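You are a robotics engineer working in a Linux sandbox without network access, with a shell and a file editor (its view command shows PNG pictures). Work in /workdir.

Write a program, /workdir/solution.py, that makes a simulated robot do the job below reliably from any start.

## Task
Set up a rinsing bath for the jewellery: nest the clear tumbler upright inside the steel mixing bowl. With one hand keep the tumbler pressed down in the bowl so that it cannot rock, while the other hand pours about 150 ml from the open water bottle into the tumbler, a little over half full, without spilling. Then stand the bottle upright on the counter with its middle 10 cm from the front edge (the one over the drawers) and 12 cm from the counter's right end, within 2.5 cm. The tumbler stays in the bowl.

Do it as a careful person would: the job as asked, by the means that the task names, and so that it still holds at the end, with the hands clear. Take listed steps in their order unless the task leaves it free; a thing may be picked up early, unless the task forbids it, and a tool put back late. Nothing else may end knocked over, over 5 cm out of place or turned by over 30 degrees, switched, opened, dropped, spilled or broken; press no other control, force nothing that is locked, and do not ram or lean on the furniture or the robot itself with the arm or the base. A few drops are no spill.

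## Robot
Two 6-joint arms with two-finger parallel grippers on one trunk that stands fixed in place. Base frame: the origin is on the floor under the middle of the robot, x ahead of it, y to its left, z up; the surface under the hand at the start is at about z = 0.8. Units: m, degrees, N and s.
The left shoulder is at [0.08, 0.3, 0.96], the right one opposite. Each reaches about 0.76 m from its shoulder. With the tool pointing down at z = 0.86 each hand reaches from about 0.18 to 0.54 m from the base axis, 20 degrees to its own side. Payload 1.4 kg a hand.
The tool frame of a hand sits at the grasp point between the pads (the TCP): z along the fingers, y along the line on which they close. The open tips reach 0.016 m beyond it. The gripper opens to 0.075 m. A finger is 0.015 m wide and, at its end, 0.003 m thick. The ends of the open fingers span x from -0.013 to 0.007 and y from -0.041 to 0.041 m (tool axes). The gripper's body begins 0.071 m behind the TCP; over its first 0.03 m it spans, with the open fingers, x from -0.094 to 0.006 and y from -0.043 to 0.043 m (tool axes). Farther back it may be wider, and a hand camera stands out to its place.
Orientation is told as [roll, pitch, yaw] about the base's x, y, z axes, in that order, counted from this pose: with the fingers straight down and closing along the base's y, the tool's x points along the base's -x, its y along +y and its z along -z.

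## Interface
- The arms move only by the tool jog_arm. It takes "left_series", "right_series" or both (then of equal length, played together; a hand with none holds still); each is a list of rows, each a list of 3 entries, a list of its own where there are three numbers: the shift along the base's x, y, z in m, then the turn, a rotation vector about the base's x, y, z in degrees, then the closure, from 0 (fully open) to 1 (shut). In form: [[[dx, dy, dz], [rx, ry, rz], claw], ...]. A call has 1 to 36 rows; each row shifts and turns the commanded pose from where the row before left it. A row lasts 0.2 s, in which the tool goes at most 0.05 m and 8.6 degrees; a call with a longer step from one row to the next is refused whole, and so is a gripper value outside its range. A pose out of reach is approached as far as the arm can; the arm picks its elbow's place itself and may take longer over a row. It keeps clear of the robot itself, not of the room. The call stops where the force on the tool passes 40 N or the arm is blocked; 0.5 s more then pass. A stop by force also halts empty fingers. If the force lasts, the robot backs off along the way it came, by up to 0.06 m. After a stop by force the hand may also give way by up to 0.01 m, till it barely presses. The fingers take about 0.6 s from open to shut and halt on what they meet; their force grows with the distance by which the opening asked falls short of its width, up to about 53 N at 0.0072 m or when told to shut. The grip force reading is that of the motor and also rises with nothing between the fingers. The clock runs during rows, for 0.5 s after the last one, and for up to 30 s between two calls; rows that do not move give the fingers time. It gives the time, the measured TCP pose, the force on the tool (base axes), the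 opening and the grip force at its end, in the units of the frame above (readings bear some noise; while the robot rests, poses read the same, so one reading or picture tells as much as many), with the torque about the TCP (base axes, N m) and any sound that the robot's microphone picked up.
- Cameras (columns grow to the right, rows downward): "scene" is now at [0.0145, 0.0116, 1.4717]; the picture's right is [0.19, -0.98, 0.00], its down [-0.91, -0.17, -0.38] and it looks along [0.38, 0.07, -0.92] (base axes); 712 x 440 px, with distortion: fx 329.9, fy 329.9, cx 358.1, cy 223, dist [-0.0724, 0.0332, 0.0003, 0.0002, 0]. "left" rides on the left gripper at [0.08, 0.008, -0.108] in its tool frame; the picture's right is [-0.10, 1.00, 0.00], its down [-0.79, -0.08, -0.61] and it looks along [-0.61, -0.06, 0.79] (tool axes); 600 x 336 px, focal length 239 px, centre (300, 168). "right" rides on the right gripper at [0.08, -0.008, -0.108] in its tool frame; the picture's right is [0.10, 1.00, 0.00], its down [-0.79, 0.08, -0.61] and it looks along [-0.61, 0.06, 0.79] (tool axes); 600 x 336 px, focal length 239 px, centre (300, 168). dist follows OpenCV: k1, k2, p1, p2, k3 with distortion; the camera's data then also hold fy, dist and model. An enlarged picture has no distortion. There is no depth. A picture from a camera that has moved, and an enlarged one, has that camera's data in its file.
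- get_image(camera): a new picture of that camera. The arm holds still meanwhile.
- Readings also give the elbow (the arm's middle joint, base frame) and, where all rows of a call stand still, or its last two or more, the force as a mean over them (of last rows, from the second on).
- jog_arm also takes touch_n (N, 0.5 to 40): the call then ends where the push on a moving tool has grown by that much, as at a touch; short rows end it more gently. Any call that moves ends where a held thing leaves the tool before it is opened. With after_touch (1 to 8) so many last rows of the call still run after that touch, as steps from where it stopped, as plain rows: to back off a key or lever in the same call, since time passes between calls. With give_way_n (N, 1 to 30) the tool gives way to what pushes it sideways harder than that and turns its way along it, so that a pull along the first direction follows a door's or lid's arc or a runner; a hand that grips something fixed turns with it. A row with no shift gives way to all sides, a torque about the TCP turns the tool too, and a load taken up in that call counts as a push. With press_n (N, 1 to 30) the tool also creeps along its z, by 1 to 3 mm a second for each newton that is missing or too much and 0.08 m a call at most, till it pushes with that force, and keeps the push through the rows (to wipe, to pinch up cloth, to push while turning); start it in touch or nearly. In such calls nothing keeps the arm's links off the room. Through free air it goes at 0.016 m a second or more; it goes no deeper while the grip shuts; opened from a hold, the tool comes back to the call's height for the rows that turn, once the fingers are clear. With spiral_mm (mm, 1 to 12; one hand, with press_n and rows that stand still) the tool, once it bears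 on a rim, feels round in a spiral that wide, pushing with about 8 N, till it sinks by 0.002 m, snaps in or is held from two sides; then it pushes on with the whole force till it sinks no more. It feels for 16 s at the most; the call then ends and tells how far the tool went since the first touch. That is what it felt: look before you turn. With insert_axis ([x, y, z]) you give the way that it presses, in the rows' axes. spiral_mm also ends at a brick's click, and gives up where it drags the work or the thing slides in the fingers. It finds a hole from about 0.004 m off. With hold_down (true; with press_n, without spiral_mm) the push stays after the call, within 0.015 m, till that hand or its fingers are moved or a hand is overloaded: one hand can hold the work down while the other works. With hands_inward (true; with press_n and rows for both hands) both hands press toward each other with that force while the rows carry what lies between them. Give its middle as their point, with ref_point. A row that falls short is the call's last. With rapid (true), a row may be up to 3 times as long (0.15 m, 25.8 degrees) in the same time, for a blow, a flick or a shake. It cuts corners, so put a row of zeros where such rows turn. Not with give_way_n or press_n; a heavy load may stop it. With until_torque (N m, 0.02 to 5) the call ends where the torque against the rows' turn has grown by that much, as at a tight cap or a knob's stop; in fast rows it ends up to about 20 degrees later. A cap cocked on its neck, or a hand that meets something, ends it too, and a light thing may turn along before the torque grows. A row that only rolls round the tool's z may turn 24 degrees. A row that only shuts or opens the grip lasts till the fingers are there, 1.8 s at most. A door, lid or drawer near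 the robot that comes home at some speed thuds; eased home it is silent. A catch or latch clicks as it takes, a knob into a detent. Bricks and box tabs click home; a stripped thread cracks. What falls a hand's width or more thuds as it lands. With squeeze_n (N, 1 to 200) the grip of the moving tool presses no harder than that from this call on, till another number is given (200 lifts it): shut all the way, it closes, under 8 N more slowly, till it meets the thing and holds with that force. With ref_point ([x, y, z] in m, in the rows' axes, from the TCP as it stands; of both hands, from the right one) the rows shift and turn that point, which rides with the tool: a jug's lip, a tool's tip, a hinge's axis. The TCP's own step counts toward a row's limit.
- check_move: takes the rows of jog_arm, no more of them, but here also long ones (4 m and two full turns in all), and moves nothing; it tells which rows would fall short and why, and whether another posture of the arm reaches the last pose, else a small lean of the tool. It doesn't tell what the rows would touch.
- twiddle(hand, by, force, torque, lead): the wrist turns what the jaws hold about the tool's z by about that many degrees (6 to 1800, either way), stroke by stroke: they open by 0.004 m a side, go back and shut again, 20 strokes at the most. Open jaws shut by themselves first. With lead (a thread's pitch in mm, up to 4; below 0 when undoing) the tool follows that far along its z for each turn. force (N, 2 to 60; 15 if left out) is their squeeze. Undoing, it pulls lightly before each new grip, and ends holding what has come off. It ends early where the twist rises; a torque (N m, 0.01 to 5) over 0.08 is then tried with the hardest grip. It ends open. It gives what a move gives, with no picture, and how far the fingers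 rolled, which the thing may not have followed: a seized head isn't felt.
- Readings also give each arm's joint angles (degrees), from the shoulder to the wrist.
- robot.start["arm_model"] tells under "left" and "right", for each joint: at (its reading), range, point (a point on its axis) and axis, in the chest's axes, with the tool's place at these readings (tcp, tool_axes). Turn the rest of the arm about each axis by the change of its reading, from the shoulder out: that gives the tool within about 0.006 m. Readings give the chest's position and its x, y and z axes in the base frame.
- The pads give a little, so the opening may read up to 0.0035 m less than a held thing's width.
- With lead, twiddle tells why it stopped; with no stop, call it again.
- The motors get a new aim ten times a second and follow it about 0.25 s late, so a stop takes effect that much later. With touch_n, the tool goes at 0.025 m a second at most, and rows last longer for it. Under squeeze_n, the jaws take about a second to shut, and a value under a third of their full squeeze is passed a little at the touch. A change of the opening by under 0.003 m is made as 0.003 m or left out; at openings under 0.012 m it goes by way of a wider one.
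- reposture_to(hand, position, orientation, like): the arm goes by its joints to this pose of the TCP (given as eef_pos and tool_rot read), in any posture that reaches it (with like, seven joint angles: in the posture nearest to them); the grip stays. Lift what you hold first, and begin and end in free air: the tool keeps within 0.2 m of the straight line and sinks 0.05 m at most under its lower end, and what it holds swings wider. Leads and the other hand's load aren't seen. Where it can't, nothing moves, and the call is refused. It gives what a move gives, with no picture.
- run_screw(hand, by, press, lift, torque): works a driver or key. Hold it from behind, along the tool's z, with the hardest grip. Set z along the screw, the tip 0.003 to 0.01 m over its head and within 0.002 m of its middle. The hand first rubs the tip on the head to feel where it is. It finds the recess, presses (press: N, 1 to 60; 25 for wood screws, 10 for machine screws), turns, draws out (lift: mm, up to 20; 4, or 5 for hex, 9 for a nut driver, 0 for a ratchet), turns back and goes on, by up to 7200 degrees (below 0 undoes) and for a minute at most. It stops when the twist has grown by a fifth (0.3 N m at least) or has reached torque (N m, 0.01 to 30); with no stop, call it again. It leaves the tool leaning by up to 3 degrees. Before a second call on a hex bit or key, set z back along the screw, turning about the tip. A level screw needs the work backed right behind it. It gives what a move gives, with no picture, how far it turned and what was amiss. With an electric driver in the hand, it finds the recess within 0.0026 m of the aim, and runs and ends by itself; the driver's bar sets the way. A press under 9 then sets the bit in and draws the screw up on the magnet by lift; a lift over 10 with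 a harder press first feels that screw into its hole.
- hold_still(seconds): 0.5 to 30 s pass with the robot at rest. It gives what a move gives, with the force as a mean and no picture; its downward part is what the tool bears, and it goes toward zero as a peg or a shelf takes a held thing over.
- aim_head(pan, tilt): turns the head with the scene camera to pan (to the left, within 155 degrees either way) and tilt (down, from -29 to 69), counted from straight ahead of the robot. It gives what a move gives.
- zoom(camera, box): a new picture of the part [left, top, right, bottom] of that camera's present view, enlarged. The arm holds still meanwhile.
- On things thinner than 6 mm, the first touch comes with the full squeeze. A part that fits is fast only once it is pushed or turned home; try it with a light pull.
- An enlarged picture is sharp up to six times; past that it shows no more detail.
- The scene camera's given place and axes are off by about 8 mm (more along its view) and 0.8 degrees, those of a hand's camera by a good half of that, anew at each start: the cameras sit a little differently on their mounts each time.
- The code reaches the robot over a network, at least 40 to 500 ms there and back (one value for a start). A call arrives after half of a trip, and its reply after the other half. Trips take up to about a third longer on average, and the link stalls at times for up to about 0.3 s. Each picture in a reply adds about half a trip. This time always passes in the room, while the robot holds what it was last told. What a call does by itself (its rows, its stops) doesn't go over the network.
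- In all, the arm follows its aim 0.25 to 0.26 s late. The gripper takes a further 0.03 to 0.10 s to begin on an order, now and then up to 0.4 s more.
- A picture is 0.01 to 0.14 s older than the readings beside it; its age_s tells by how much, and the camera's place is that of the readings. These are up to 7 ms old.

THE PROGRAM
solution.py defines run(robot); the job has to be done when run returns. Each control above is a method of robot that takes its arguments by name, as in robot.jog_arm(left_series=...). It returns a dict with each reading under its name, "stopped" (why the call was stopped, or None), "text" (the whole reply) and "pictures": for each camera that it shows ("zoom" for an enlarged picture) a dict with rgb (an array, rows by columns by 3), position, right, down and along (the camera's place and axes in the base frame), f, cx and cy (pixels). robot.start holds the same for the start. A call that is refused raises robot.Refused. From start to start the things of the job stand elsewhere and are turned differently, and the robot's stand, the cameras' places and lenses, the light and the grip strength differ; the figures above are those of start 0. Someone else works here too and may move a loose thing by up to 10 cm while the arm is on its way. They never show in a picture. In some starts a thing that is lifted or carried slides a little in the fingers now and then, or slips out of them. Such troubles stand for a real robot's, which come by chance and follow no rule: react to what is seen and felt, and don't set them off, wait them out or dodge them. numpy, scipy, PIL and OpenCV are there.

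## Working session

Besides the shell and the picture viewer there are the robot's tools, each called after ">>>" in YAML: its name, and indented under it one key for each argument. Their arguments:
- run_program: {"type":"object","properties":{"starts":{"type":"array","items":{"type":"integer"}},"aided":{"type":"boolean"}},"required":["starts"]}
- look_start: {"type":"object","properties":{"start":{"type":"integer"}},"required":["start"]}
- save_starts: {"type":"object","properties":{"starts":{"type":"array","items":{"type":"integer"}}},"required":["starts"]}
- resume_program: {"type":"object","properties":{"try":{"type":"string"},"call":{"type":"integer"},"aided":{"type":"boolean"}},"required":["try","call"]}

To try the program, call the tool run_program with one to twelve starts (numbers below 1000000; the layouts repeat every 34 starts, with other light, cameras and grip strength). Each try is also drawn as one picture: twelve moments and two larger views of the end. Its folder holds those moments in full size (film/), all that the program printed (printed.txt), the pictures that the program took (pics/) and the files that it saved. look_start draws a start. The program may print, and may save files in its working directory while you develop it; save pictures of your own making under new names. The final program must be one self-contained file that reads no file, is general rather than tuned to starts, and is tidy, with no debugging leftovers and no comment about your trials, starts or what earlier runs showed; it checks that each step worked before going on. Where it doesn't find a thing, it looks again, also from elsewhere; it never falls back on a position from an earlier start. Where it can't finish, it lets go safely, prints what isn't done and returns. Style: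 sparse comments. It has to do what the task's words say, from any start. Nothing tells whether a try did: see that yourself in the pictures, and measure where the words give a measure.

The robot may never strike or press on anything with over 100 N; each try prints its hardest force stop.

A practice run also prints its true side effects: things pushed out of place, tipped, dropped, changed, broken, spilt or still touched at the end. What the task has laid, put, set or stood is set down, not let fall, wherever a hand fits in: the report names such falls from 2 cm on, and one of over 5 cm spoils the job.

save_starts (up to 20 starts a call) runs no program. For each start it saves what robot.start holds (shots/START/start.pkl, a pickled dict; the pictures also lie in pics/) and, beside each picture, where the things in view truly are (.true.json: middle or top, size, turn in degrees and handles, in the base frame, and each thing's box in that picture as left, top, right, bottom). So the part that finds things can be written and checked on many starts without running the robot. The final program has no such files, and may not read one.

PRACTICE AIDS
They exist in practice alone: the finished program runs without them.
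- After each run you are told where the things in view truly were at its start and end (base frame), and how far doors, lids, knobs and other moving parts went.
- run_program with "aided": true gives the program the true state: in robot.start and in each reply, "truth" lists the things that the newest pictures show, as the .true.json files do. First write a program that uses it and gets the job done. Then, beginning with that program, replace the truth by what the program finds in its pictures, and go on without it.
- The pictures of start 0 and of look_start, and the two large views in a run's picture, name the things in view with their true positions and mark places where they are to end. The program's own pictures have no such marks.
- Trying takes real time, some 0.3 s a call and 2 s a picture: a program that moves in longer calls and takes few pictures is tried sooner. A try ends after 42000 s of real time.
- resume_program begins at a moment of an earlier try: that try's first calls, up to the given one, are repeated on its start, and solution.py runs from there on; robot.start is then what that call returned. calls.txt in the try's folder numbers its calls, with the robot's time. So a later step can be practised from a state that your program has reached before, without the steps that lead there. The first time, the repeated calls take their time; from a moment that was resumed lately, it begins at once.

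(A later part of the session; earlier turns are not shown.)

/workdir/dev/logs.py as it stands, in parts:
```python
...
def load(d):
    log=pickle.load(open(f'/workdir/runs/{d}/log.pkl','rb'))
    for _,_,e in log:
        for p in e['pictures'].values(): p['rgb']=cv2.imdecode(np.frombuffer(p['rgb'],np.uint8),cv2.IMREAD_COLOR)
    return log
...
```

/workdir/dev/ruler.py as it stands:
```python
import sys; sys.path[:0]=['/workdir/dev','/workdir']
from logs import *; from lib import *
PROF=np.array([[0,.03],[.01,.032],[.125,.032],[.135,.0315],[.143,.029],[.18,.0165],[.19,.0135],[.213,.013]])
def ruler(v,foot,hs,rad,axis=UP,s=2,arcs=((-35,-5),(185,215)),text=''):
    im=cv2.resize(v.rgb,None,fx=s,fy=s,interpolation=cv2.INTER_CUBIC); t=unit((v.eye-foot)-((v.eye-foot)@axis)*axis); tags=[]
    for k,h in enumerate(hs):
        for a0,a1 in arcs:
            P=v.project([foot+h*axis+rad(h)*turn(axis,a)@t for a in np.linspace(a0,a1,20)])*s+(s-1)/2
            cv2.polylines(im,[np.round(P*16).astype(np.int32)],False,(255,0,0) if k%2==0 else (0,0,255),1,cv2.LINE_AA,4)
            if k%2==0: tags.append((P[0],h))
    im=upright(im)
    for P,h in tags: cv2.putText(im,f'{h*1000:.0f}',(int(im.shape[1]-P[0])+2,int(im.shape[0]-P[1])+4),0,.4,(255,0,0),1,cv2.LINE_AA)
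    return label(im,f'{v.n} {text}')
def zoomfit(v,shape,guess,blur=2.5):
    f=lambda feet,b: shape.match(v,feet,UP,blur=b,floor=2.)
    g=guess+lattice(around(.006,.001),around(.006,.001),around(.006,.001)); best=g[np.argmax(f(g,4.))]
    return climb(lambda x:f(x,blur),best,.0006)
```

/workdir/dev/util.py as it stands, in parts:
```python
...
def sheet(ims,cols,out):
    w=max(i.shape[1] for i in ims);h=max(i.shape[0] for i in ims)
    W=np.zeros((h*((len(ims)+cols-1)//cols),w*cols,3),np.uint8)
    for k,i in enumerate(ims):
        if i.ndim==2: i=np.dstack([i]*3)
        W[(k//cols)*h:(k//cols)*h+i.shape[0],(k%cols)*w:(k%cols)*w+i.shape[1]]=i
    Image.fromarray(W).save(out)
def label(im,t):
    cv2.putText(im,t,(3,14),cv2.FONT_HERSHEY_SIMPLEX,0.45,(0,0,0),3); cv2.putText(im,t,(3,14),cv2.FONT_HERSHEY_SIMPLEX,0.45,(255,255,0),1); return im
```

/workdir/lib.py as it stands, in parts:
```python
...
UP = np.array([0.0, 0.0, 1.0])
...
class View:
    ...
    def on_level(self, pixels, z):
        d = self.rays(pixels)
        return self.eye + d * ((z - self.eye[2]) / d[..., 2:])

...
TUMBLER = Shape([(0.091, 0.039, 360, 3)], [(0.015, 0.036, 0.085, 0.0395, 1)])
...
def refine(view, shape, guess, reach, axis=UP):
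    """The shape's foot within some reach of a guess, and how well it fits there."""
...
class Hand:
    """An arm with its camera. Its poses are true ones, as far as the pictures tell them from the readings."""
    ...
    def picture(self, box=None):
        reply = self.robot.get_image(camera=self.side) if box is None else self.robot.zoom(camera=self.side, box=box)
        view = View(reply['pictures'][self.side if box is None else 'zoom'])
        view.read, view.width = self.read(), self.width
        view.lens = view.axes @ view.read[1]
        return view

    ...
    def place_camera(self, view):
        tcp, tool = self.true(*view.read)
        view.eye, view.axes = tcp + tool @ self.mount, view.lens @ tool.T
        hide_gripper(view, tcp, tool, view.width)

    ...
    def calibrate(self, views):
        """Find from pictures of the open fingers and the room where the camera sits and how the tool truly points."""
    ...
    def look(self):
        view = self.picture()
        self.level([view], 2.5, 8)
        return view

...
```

```bash
cd /workdir && grep -h -B1 'RETRY the bowl\|RETRY the tumb' runs/014_start{30,15}/notes.txt | grep confirm; for d in 24 31 2 30 15; do echo == $d; grep -h 'inbowl\|nested\|pressed\|POURED\|ring\| top \|STOOD\|corner\|weigh' runs/014_start$d/notes.txt | awk '!(/nested/ && n++>0)' | cut -c1-110 | sed 's/ tumbler t0//; s/seen-guess [^ ]* //' | tr '\n' '|' ; echo; done; cat > dev/fill.py <<'E'
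import sys; sys.path[:0]=['/workdir/dev','/workdir']
from ruler import *
import logs
def last_views(d):
    "calibrated last left close-up of a dev run"
    log=load(d)
    keep=[i for i,(n,kw,e) in enumerate(log) if n in('get_image','zoom') and kw['camera']=='left']
    class R:
        start=log[0][2]
        def get_image(s,camera): return s.reply
    r=R(); rd=dict(r.start); h=Hand(r,'left',rd); vs=[]
    for i,(n,kw,e) in enumerate(log):
        if 'left_eef_pos' in e: rd.update(e)
        if i in keep[:3]+keep[-2:]:
            r.reply={'pictures':{'left':list(e['pictures'].values())[0]}}
            v=h.look() if i==keep[-2] else h.picture(); v.n=i; vs.append(v)
            if len(vs)==3: h.calibrate(vs)
    h.place_camera(vs[-1]); return vs[-2],vs[-1]
ims=[]
for d in sys.argv[1:]:
    w,v=last_views(d); g=v.on_level(np.array(v.grey.shape[::-1])/2,.864)-.06*UP
    f,s=refine(w,TUMBLER,g,.012); f,s=zoomfit(v,TUMBLER,f)
    im=ruler(v,f,np.arange(.044,.066,.005),lambda h:.0335+.04*h,s=1.3,arcs=((-100,-60),(60,100),(160,200)),text=d[4:]); ims.append(label(im[:,180:600].copy(),d[4:]))
sheet(ims,3,'/workdir/view/a.png')
E
python dev/fill.py 014_start{24,31,2,30,15}
```

```text
46 confirm 0.45 1.25 4.75 5.25 bowl[-4,-4,7]
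54 confirm 0.37 -5.25 -3.50 9.25 bowl[-3,-12,5]
62 confirm 0.37 -8.00 -5.75 9.00 bowl[-5,-14,5]
70 confirm 0.35 -4.75 -6.75 12.0 bowl[-2,-16,7]
78 confirm 0.37 -10.0 -1.50 9.75 bowl[-7,-10,5]
18 confirm 0.45 16.0 -9.25 4.50 tumbler[8,87,3]
== 24
12 corner  corner[-6,8,0]|42 nested 0.75 -3.00 3.00|46 inbowl 0.68 tumbler[-2,-4,6]|52 pressed -1.17 1.29 -3.01 -0.15 0.92 0.19 1.20 0.20 8.90 tumbler[-2,-5,4]|54 corner  corner[-8,-2,0]|83     weigh 5.20 5.12|83 POURED 0.00|87 ring  seen-rim [-15,-115,89] true [-11,-120,85] t43|90 ring  None true [0,-111,93] t43|93 ring  seen-rim [-12,-139,108] true [-8,-139,101] t39|100 top 81.0 81.0 1.50 -0.10 8.70 None true [11,-30,33] t83|117     weigh 3.79 3.71|117 POURED 144.1|134 corner  corner[-6,2,0]|134 STOOD 3.50 0.75 -0.00|
== 31
12 corner  corner[2,-4,0]|42 nested -0.50 -0.50 3.75|46 inbowl 0.77 tumbler[3,0,5]|52 pressed -0.08 1.55 -3.33 0.15 0.63 0.60 -1.40 1.00 7.50 tumbler[0,2,3]t1|54 corner  corner[0,-2,0]|84     weigh 5.47 5.50|84 POURED 0.00|88 ring  None true [-7,-111,103] t42 tumbler t1|91 ring  None true [-8,-110,99] t42 tumbler t1|94 ring  seen-rim [-14,-145,116] true [-13,-141,109] t38 tumbler t1|97 ring  seen-rim [-21,-117,92] true [-21,-119,87] t45 tumbler t1|103 top 81.0 80.9 0.60 0.50 8.90 seen-rim [2,-24,35] true [2,-29,31] t80 tumbler t1|120     weigh 4.53 4.50|120 POURED 99.2|125 ring  None true [-7,-107,89] t42 tumbler t1|128 ring  None true [-5,-106,93] t42 tumbler t1|131 ring  seen-rim [-13,-137,107] true [-13,-138,101] t38 tumbler t1|137 top 83.3 83.4 0.00 0.60 8.90 None true [5,-32,33] t83 tumbler t1|154     weigh 4.05 3.88|154 POURED 154.7|167 corner  corner[0,-2,0]|167 STOOD 0.25 -1.75 -0.00|
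== 2
12 corner  corner[-4,-4,0]|41 nested 4.75 -5.00 0.50|45 inbowl 0.73 tumbler[8,2,-3]|53 pressed -3.44 2.75 -4.43 0.60 1.64 0.52 -2.60 0.80 4.80 tumbler[10,-1,-5]|67 corner  corner[-2,-4,0]|96     weigh 5.55 5.40|96 POURED 0.00|100 ring  seen-rim [-3,-108,93] true [1,-113,88] t42|107 top 81.0 80.9 -0.10 0.20 4.60 seen-rim [8,-27,34] true [7,-35,34] t83|124     weigh 4.07 3.80|124 POURED 156.5|138 corner  corner[0,-2,0]|138 STOOD 1.25 -3.00 -0.00|
== 30
12 corner  corner[0,-4,0]|42 nested 1.25 2.00 2.75|86 inbowl 0.71 tumbler[-2,-5,9]|93 pressed -2.28 0.06 -4.00 -0.34 1.32 0.48 2.00 -1.10 7.40 tumbler[-4,-9,0]t1|95 corner  corner[0,-6,0]|124     weigh 5.36 5.35|124 POURED 0.00|129 ring  seen-rim [-18,-133,94] true [-13,-135,82] t39 tumbler t1|132 ring  seen-rim [-4,-108,97] true [1,-110,85] t39 tumbler t1|150 corner  corner[0,0,0]|181 corner  corner[0,-2,0]|212     weigh 5.31 5.36|212 POURED 1.92|216 ring  seen-rim [-15,-117,104] true [-15,-124,95] t42 tumbler t1|219 ring  seen-rim [-4,-106,95] true [-4,-114,87] t42 tumbler t1|225 top 81.0 81.2 0.40 0.30 8.60 None true [5,-39,27] t81 tumbler t1|242     weigh 4.30 4.35|242 POURED 105.0|246 ring  seen-rim [-4,-106,98] true [-3,-114,90] t42 tumbler t1|253 top 83.0 83.0 -0.10 0.10 10.0 None true [6,-40,28] t83 tumbler t1|271     weigh 3.68 3.66|271 POURED 171.5|286 corner  corner[2,-2,0]|286 STOOD 6.50 1.25 -0.00|
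== 15
12 corner  corner[-4,-2,0]|51 nested -7.75 -2.00 9.50|55 inbowl 0.72 tumbler[4,-1,0]|62 pressed -0.77 0.71 -3.32 -0.29 1.29 0.57 -1.60 0.80 8.90 tumbler[1,-1,0]t1|64 corner  corner[-6,-6,0]|92     weigh 5.31 5.23|92 POURED 0.00|96 ring  seen-rim [-1,-120,91] true [0,-121,89] t41|99 ring  seen-rim [1,-110,97] true [2,-111,94] t41|105 top 81.0 81.0 -0.50 -0.10 8.20 seen-rim [3,-24,31] true [5,-27,29] t80|122     weigh 4.34 4.26|122 POURED 98.9|126 ring  seen-rim [3,-110,98] true [4,-109,94] t41|132 top 83.3 83.2 -0.60 -0.30 7.80 None true [7,-27,34] t82|149     weigh 3.88 3.87|149 POURED 142.2|166 corner  corner[-2,-4,0]|166 STOOD 10.3 3.25 -0.00|
```

View /workdir/view/a.png

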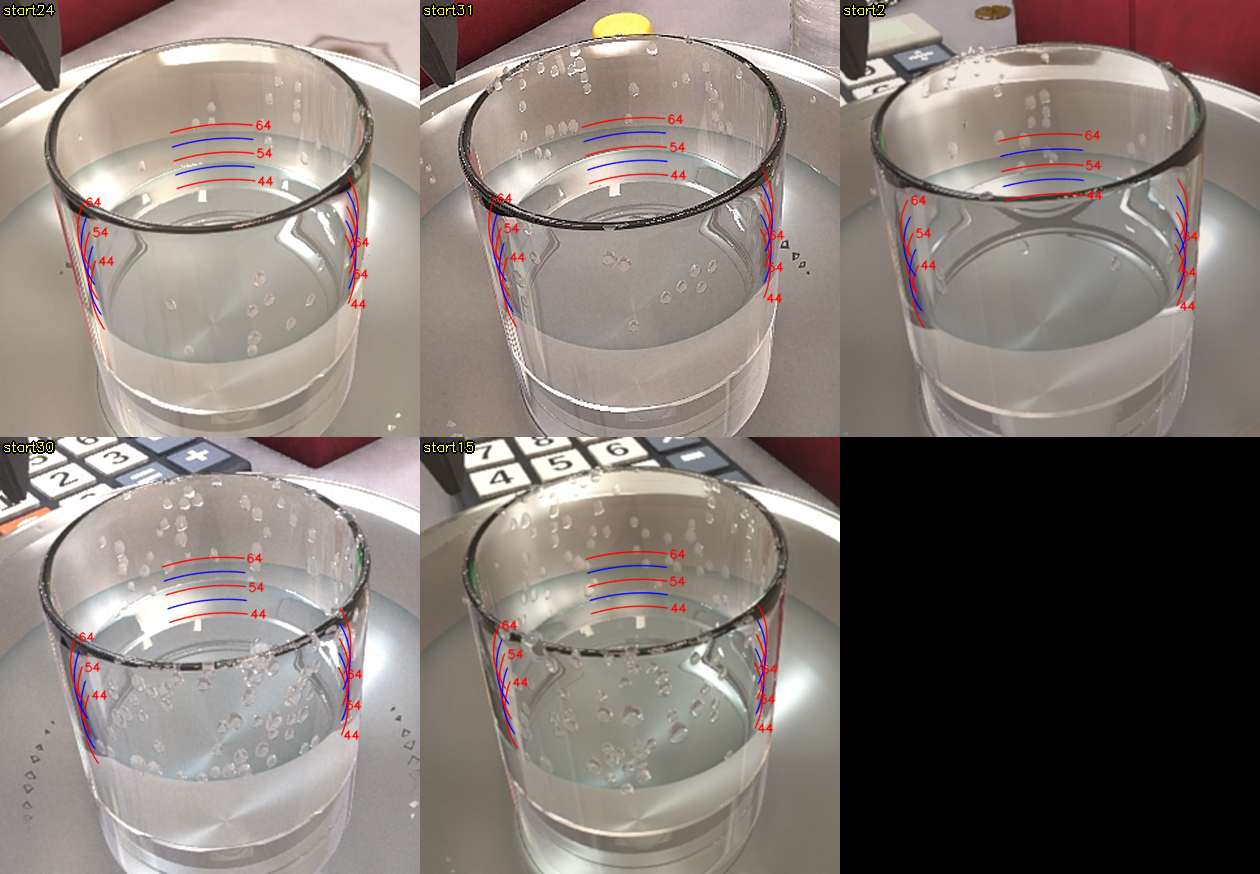

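```bash
cd /workdir && sed -i 's/arcs=((-100,-60),(60,100),(160,200))/arcs=((-30,-3),(183,205))/; s/im\[:,180:600\]/im[100:,230:560]/; s/^sheet(ims,3/sheet(ims,5 if len(ims)==5 else 4/' dev/fill.py && python dev/fill.py 014_start{24,31,2,30,15}; for d in 24 31 2 30 15; do echo -n "$d: "; grep -h 'again.*bottle\|corner\|taken\| down \|STOOD' runs/014_start$d/notes.txt | tail -n +2 | sed -E 's/^[0-9]+ //; s/(taken|down) [-0-9. ]+/\1 /; s/corner  //' | tr '\n' '|'; echo; done
```

```text
24: again 0.64 bottle[0,-1,2]|corner[-8,-2,0]|taken bottle[-4,1,15]t2|down bottle[-5,0,12]|again 0.58 bottle[-3,2,4]|corner[-6,2,0]|STOOD 3.50 0.75 -0.00|
31: again 0.62 bottle[7,1,3]|corner[0,-2,0]|taken bottle[5,5,2]t3|down bottle[8,5,-1]t1|again 0.58 bottle[9,1,2]|corner[0,-2,0]|STOOD 0.25 -1.75 -0.00|
2: again 0.42 bottle[10,-2,-2]|corner[-2,-4,0]|taken bottle[7,-1,5]t1|down bottle[6,-1,1]t1|again 0.52 bottle[11,1,1]|corner[0,-2,0]|STOOD 1.25 -3.00 -0.00|
30: again 0.60 bottle[6,-3,2]|corner[0,-6,0]|taken bottle[7,2,4]t2|down bottle[9,1,3]t2|again 0.69 bottle[5,0,3]|corner[0,0,0]|taken bottle[16,4,28]t1|down bottle[6,-1,1]t1|again 0.67 bottle[5,-1,1]|corner[0,-2,0]|taken bottle[6,-1,4]t2|down bottle[7,-1,2]t3|again 0.67 bottle[7,-1,3]|corner[2,-2,0]|STOOD 6.50 1.25 -0.00|
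15: again 0.51 bottle[9,3,0]|corner[-6,-6,0]|taken bottle[4,2,9]|down bottle[3,3,6]t1|again 0.59 bottle[4,0,4]|corner[-2,-4,0]|STOOD 10.3 3.25 -0.00|
```

View /workdir/view/a.png

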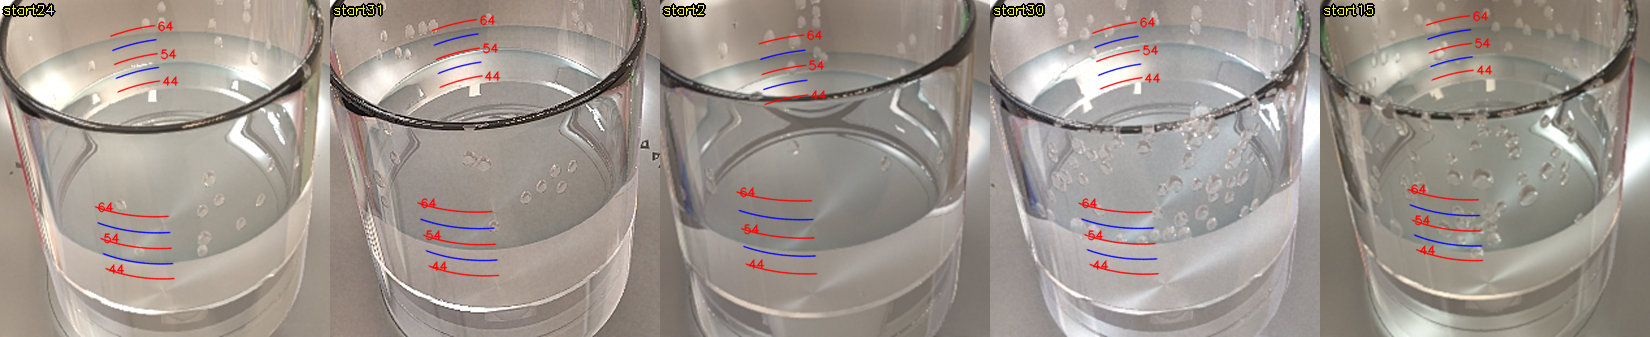

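```bash
cd /workdir; cat build.sh; wc -l src/*.py; cat src/c_arm.py
```

```text
#!/bin/bash
cd /workdir; cat src/*.py > /tmp/full.py; grep -v '^ *note(' /tmp/full.py > final.py
(cat /tmp/full.py; echo; echo; echo 'def note(*a, **k): pass') > lib.py
if [ "$1" = final ]; then cp final.py solution.py; else cat /tmp/full.py dev/tail.py > solution.py; fi
python -c "import solution, final"
   91 src/a_kin.py
  305 src/b_see.py
  231 src/c_arm.py
  478 src/d_job.py
 1105 total


def eased(n):
    u = np.linspace(0, 1, n + 1)[1:]
    return u - np.sin(2 * np.pi * u) / (2 * np.pi) * min(1, 8 / n)


def between(a, b, u):
    return a[0] + u * (b[0] - a[0]), turn(rotvec(b[1] @ a[1].T), u) @ a[1]


class Hand:
    """An arm with its camera. Its poses are true ones, as far as the pictures tell them from the readings."""
    PIVOT = np.array([0.04, 0.0, -0.1])
    OPEN = 0.075

    def __init__(self, robot, side, readings):
        self.robot, self.side, self.readings = robot, side, readings
        model = robot.start['arm_model'][side]['point']
        self.chain = Chain(np.add(robot.start['chest position'], [model[0][0], model[0][1], model[1][2]]))
        self.aim = p, R = self.read()
        self.listed_mount = R.T @ (np.array(robot.start['pictures'][side]['position']) - p)
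        self.mount, self.skew = self.listed_mount, np.eye(3)
        self.claw, self.weight, self.load_at, self.way = 0.0, 0.0, np.zeros(3), np.zeros(6)

    @property
    def width(self):
        return self.readings[self.side + '_gripper_width']

    def read(self):
        angles = self.readings[self.side + '_tool_rot']
        return np.array(self.readings[self.side + '_eef_pos']), Rot.from_euler('xyz', angles, degrees=True).as_matrix() @ TOOL_DOWN

    def true(self, p, R):
        return p + R @ (self.PIVOT - self.skew @ self.PIVOT), R @ self.skew

    def pose(self):
        return self.true(*self.read())

    def solve(self, p, R, margin=0):
        R = R @ self.skew.T
        return self.chain.inverse(p - R @ (self.PIVOT - self.skew @ self.PIVOT), R, margin)

    def reaches(self, poses, margin=3):
        return all(self.solve(*pose, margin) is not None for pose in poses)

    def joints(self, pose=None):
        q = self.chain.inverse(*self.read(), -5) if pose is None else self.solve(*pose, -2)
        if q is None:
            raise Stuck(f'the {self.side} hand cannot reach its place')
        return q

    def lead(self, q, weight):
        """How far the aim has to lie off the joints, against their friction and the load."""
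        reach = apart(self.chain.forward(q)[0], self.chain.base)
        lead = np.array([0.18, 1.35 * reach, 0.38, 0.38, 0.16, 0.2]) * (1 + 0.06 * max(weight, 0)) * self.way
        return lead - weight * self.chain.give(q, self.load_at) if weight else lead

    def lag(self):
        aim = self.chain.inverse(*self.aim, -30)
        return self.lead(self.joints(), self.weight) if aim is None else aim - self.joints()

    def send(self, aims, rest=1, **options):
        """Jog through these commanded poses. The robot keeps its aim between calls, so it is tracked here."""
        aims = [self.aim] + list(aims)
        aims += [aims[-1]] * rest
        for i in range(0, len(aims) - 1, 36):
            part = aims[i:i + 37]
            rows = [[(b[0] - a[0]).tolist(), rotvec(b[1] @ a[1].T).tolist(), self.claw] for a, b in zip(part, part[1:])]
            reply = self.robot.jog_arm(**{self.side + '_series': rows}, **options)
            self.readings.update(reply)
            self.aim = part[-1]
            if reply['stopped'] or 'out of reach' in reply['text']:
                q = self.joints()
                self.aim = self.chain.forward(q + self.lead(q, self.weight))
            if reply['stopped']:
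                raise Stuck(f'the {self.side} hand was stopped: {reply["stopped"]}')

    def follow(self, path, weight=None, rest=1):
        """Run along a path of joint angles; the load may change on the way. What the lead does not explain fades out."""
        path = [self.joints()] + list(path)
        weight = self.weight if weight is None else weight
        extra = self.lag() - self.lead(path[0], self.weight)
        limit, memory = (2.5, 40) if weight > 0 else (0.8, 2)
        kept, aims = np.clip(extra, -limit, limit), []
        for k, q in enumerate(path[1:], 1):
            u = k / (len(path) - 1)
            self.way = np.clip(self.way + (q - path[k - 1]) / 0.12, -1, 1)
            rest_of_lag = kept * np.exp(-np.abs(q - path[0]) / memory) + (extra - kept) * (1 - u)
            aims.append(self.chain.forward(q + self.lead(q, self.weight + u * (weight - self.weight)) + rest_of_lag))
        self.weight = weight
        self.send(aims, rest)

    def line(self, pose, speed=0.08, spin=25, **how):
        start = self.pose()
        seconds = max(np.linalg.norm(pose[0] - start[0]) / speed, np.linalg.norm(rotvec(pose[1] @ start[1].T)) / spin)
        self.follow([self.joints(between(start, pose, u)) for u in eased(2 + int(seconds / 0.2))], **how)

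    def go(self, pose, within=0.002, **how):
        """A straight move with corrections. Returns how far off the hand ended."""
        self.line(pose, **how)
        for k in range(4):
            p, R = self.pose()
            short, askew = np.linalg.norm(p - pose[0]), np.linalg.norm(rotvec(R @ pose[1].T))
            if k == 3 or short < within and askew < 400 * within:
                note('      go', k, short * 1000, askew)
                return short
            self.line(pose)

    def sweep(self, pose):
        """A move in free air, by the joints."""
        start, end = self.joints(), self.joints(pose)
        self.follow([start + u * (end - start) for u in eased(3 + int(np.abs(end - start).max() / 3))])

    def rise(self, z):
        """Straight up, leaning out only as far as the wrist needs."""
        p, R = self.pose()
        axis, lean, path = heading(bearing(p - self.chain.base) + 90), 0, []
        for u in eased(3 + int(max(z - p[2], 0) / 0.015)):
            place = p + u * max(z - p[2], 0) * UP
            while lean < 60 and not self.reaches([(place, turn(axis, -lean) @ R)], 1):
                lean += 1
            path.append(self.joints((place, turn(axis, -lean) @ R)))
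        self.follow(path)

    def bear(self, weight):
        """Take up or put off a load, or press (below zero), without leaving the pose."""
        self.follow([self.joints()] * (3 + int(2 * abs(weight - self.weight))), weight)

    def heft(self):
        """A rough weight of the load, from how the joints lag."""
        q = self.joints()
        give = self.chain.give(q, self.load_at)
        self.weight = max((self.lead(q, 0) - self.lag()) @ give / (give @ give), 0.01)
        return self.weight

    def weigh(self, aim, strokes=12):
        """The load in newtons, from how the hand sags and tips. Strokes from both sides cancel the joints' friction."""
        loads = []
        for sign in [1, -1] * (strokes // 2):
            start, far = self.chain.inverse(*self.aim, -30), aim + sign * np.array([0, 2, 2, 2.5, 0, 0])
            self.send([self.chain.forward(a + u * (b - a)) for a, b in ((start, far), (far, aim)) for u in eased(5)], 2)
            self.way = -sign * np.array([0, 1, 1, 1, 0, 0])
            q = self.joints()
            give = self.chain.give(q, self.load_at)
            for gauge in (self.chain.give(q, np.zeros(3)) * self.chain.STIFFNESS, np.array([0, 1, 1, 1, 0, 0])):
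                loads.append(gauge @ (q - aim) / (gauge @ give))
        self.weight = np.mean(loads)
        note('    weigh', np.mean(loads[::2]), np.mean(loads[1::2]))
        return self.weight

    def holds(self, thinnest, thickest):
        return self.claw == 1 and thinnest < self.width < thickest

    def grip(self, width, **options):
        self.claw = float(np.clip(1 - width / self.OPEN, 0, 1))
        self.send([], 3, **options)
        return self.width

    def picture(self, box=None):
        reply = self.robot.get_image(camera=self.side) if box is None else self.robot.zoom(camera=self.side, box=box)
        view = View(reply['pictures'][self.side if box is None else 'zoom'])
        view.read, view.width = self.read(), self.width
        view.lens = view.axes @ view.read[1]
        return view

    def own_view(self):
        """A picture with its camera given in the tool frame."""
        view = self.picture()
        view.eye, view.axes = self.mount, view.lens
        return view

    def place_camera(self, view):
        tcp, tool = self.true(*view.read)
        view.eye, view.axes = tcp + tool @ self.mount, view.lens @ tool.T
        hide_gripper(view, tcp, tool, view.width)

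    def level(self, views, reach, firmness):
        """Correct the tool's axes by the straight edges of the room."""
        for view in views:
            self.place_camera(view)
        scores = [squareness(view) for view in views]

        def score(turns, blur=0.0):
            return sum(s(turns, blur) for s in scores) - firmness * (turns ** 2).sum(-1)
        grid = lattice(*[around(reach, 1.25)] * 3)
        twist, _ = climb(score, grid[np.argmax(score(grid, 0.01))], 0.6)
        self.skew = self.skew @ turn(twist @ views[0].lens, 1)
        for view in views:
            self.place_camera(view)

    def calibrate(self, views):
        """Find from pictures of the open fingers and the room where the camera sits and how the tool truly points."""
        scores = [finger_fit(view, self.listed_mount) for view in views]

        def score(shifts):
            return sum(s(shifts) for s in scores)
        grid = lattice(*[around(0.014, 0.002)] * 3)
        self.mount = self.listed_mount + climb(score, grid[np.argmax(score(grid))], 0.001)[0]
        self.level(views, 8.75, 0.2)

    def look(self):
        view = self.picture()
        self.level([view], 2.5, 8)
        return view

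    def close_up(self, view, target, radius):
        """An enlarged picture of a target in a view that has just been taken."""
        size = np.array(view.grey.shape[::-1])
        half = np.clip(view.f * radius / np.linalg.norm(target - view.eye), 30, size[1] / 2 - 1) * size / size[1]
        middle = np.clip(view.project(target), half, size - half)
        close = self.picture([int(v) for v in np.r_[middle - half, middle + half]])
        self.place_camera(close)
        return close

    def face(self, target, distance, lean):
        """Look at a target from about this far, so that it shows below the fingers."""
        azimuth = bearing(target - self.chain.base)
        for lean in range(lean, 70, 2):
            R = attitude(azimuth, lean)
            pose = target - distance * attitude(azimuth, lean + 19)[:, 2] - R @ self.mount, R
            if self.reaches([pose]):
                self.sweep(pose)
                return self.look()
        raise Stuck(f'the {self.side} hand cannot get a view')

    def watch(self, target):
        """Look at a target from high up by the shoulder, so that it shows between the fingers."""
        azimuth = bearing(target - self.chain.base)
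        self.sweep((self.chain.base * [1, 1, 0] + 0.21 * heading(azimuth) + CLEAR * UP, attitude(azimuth, 18)))
        return self.look()
```

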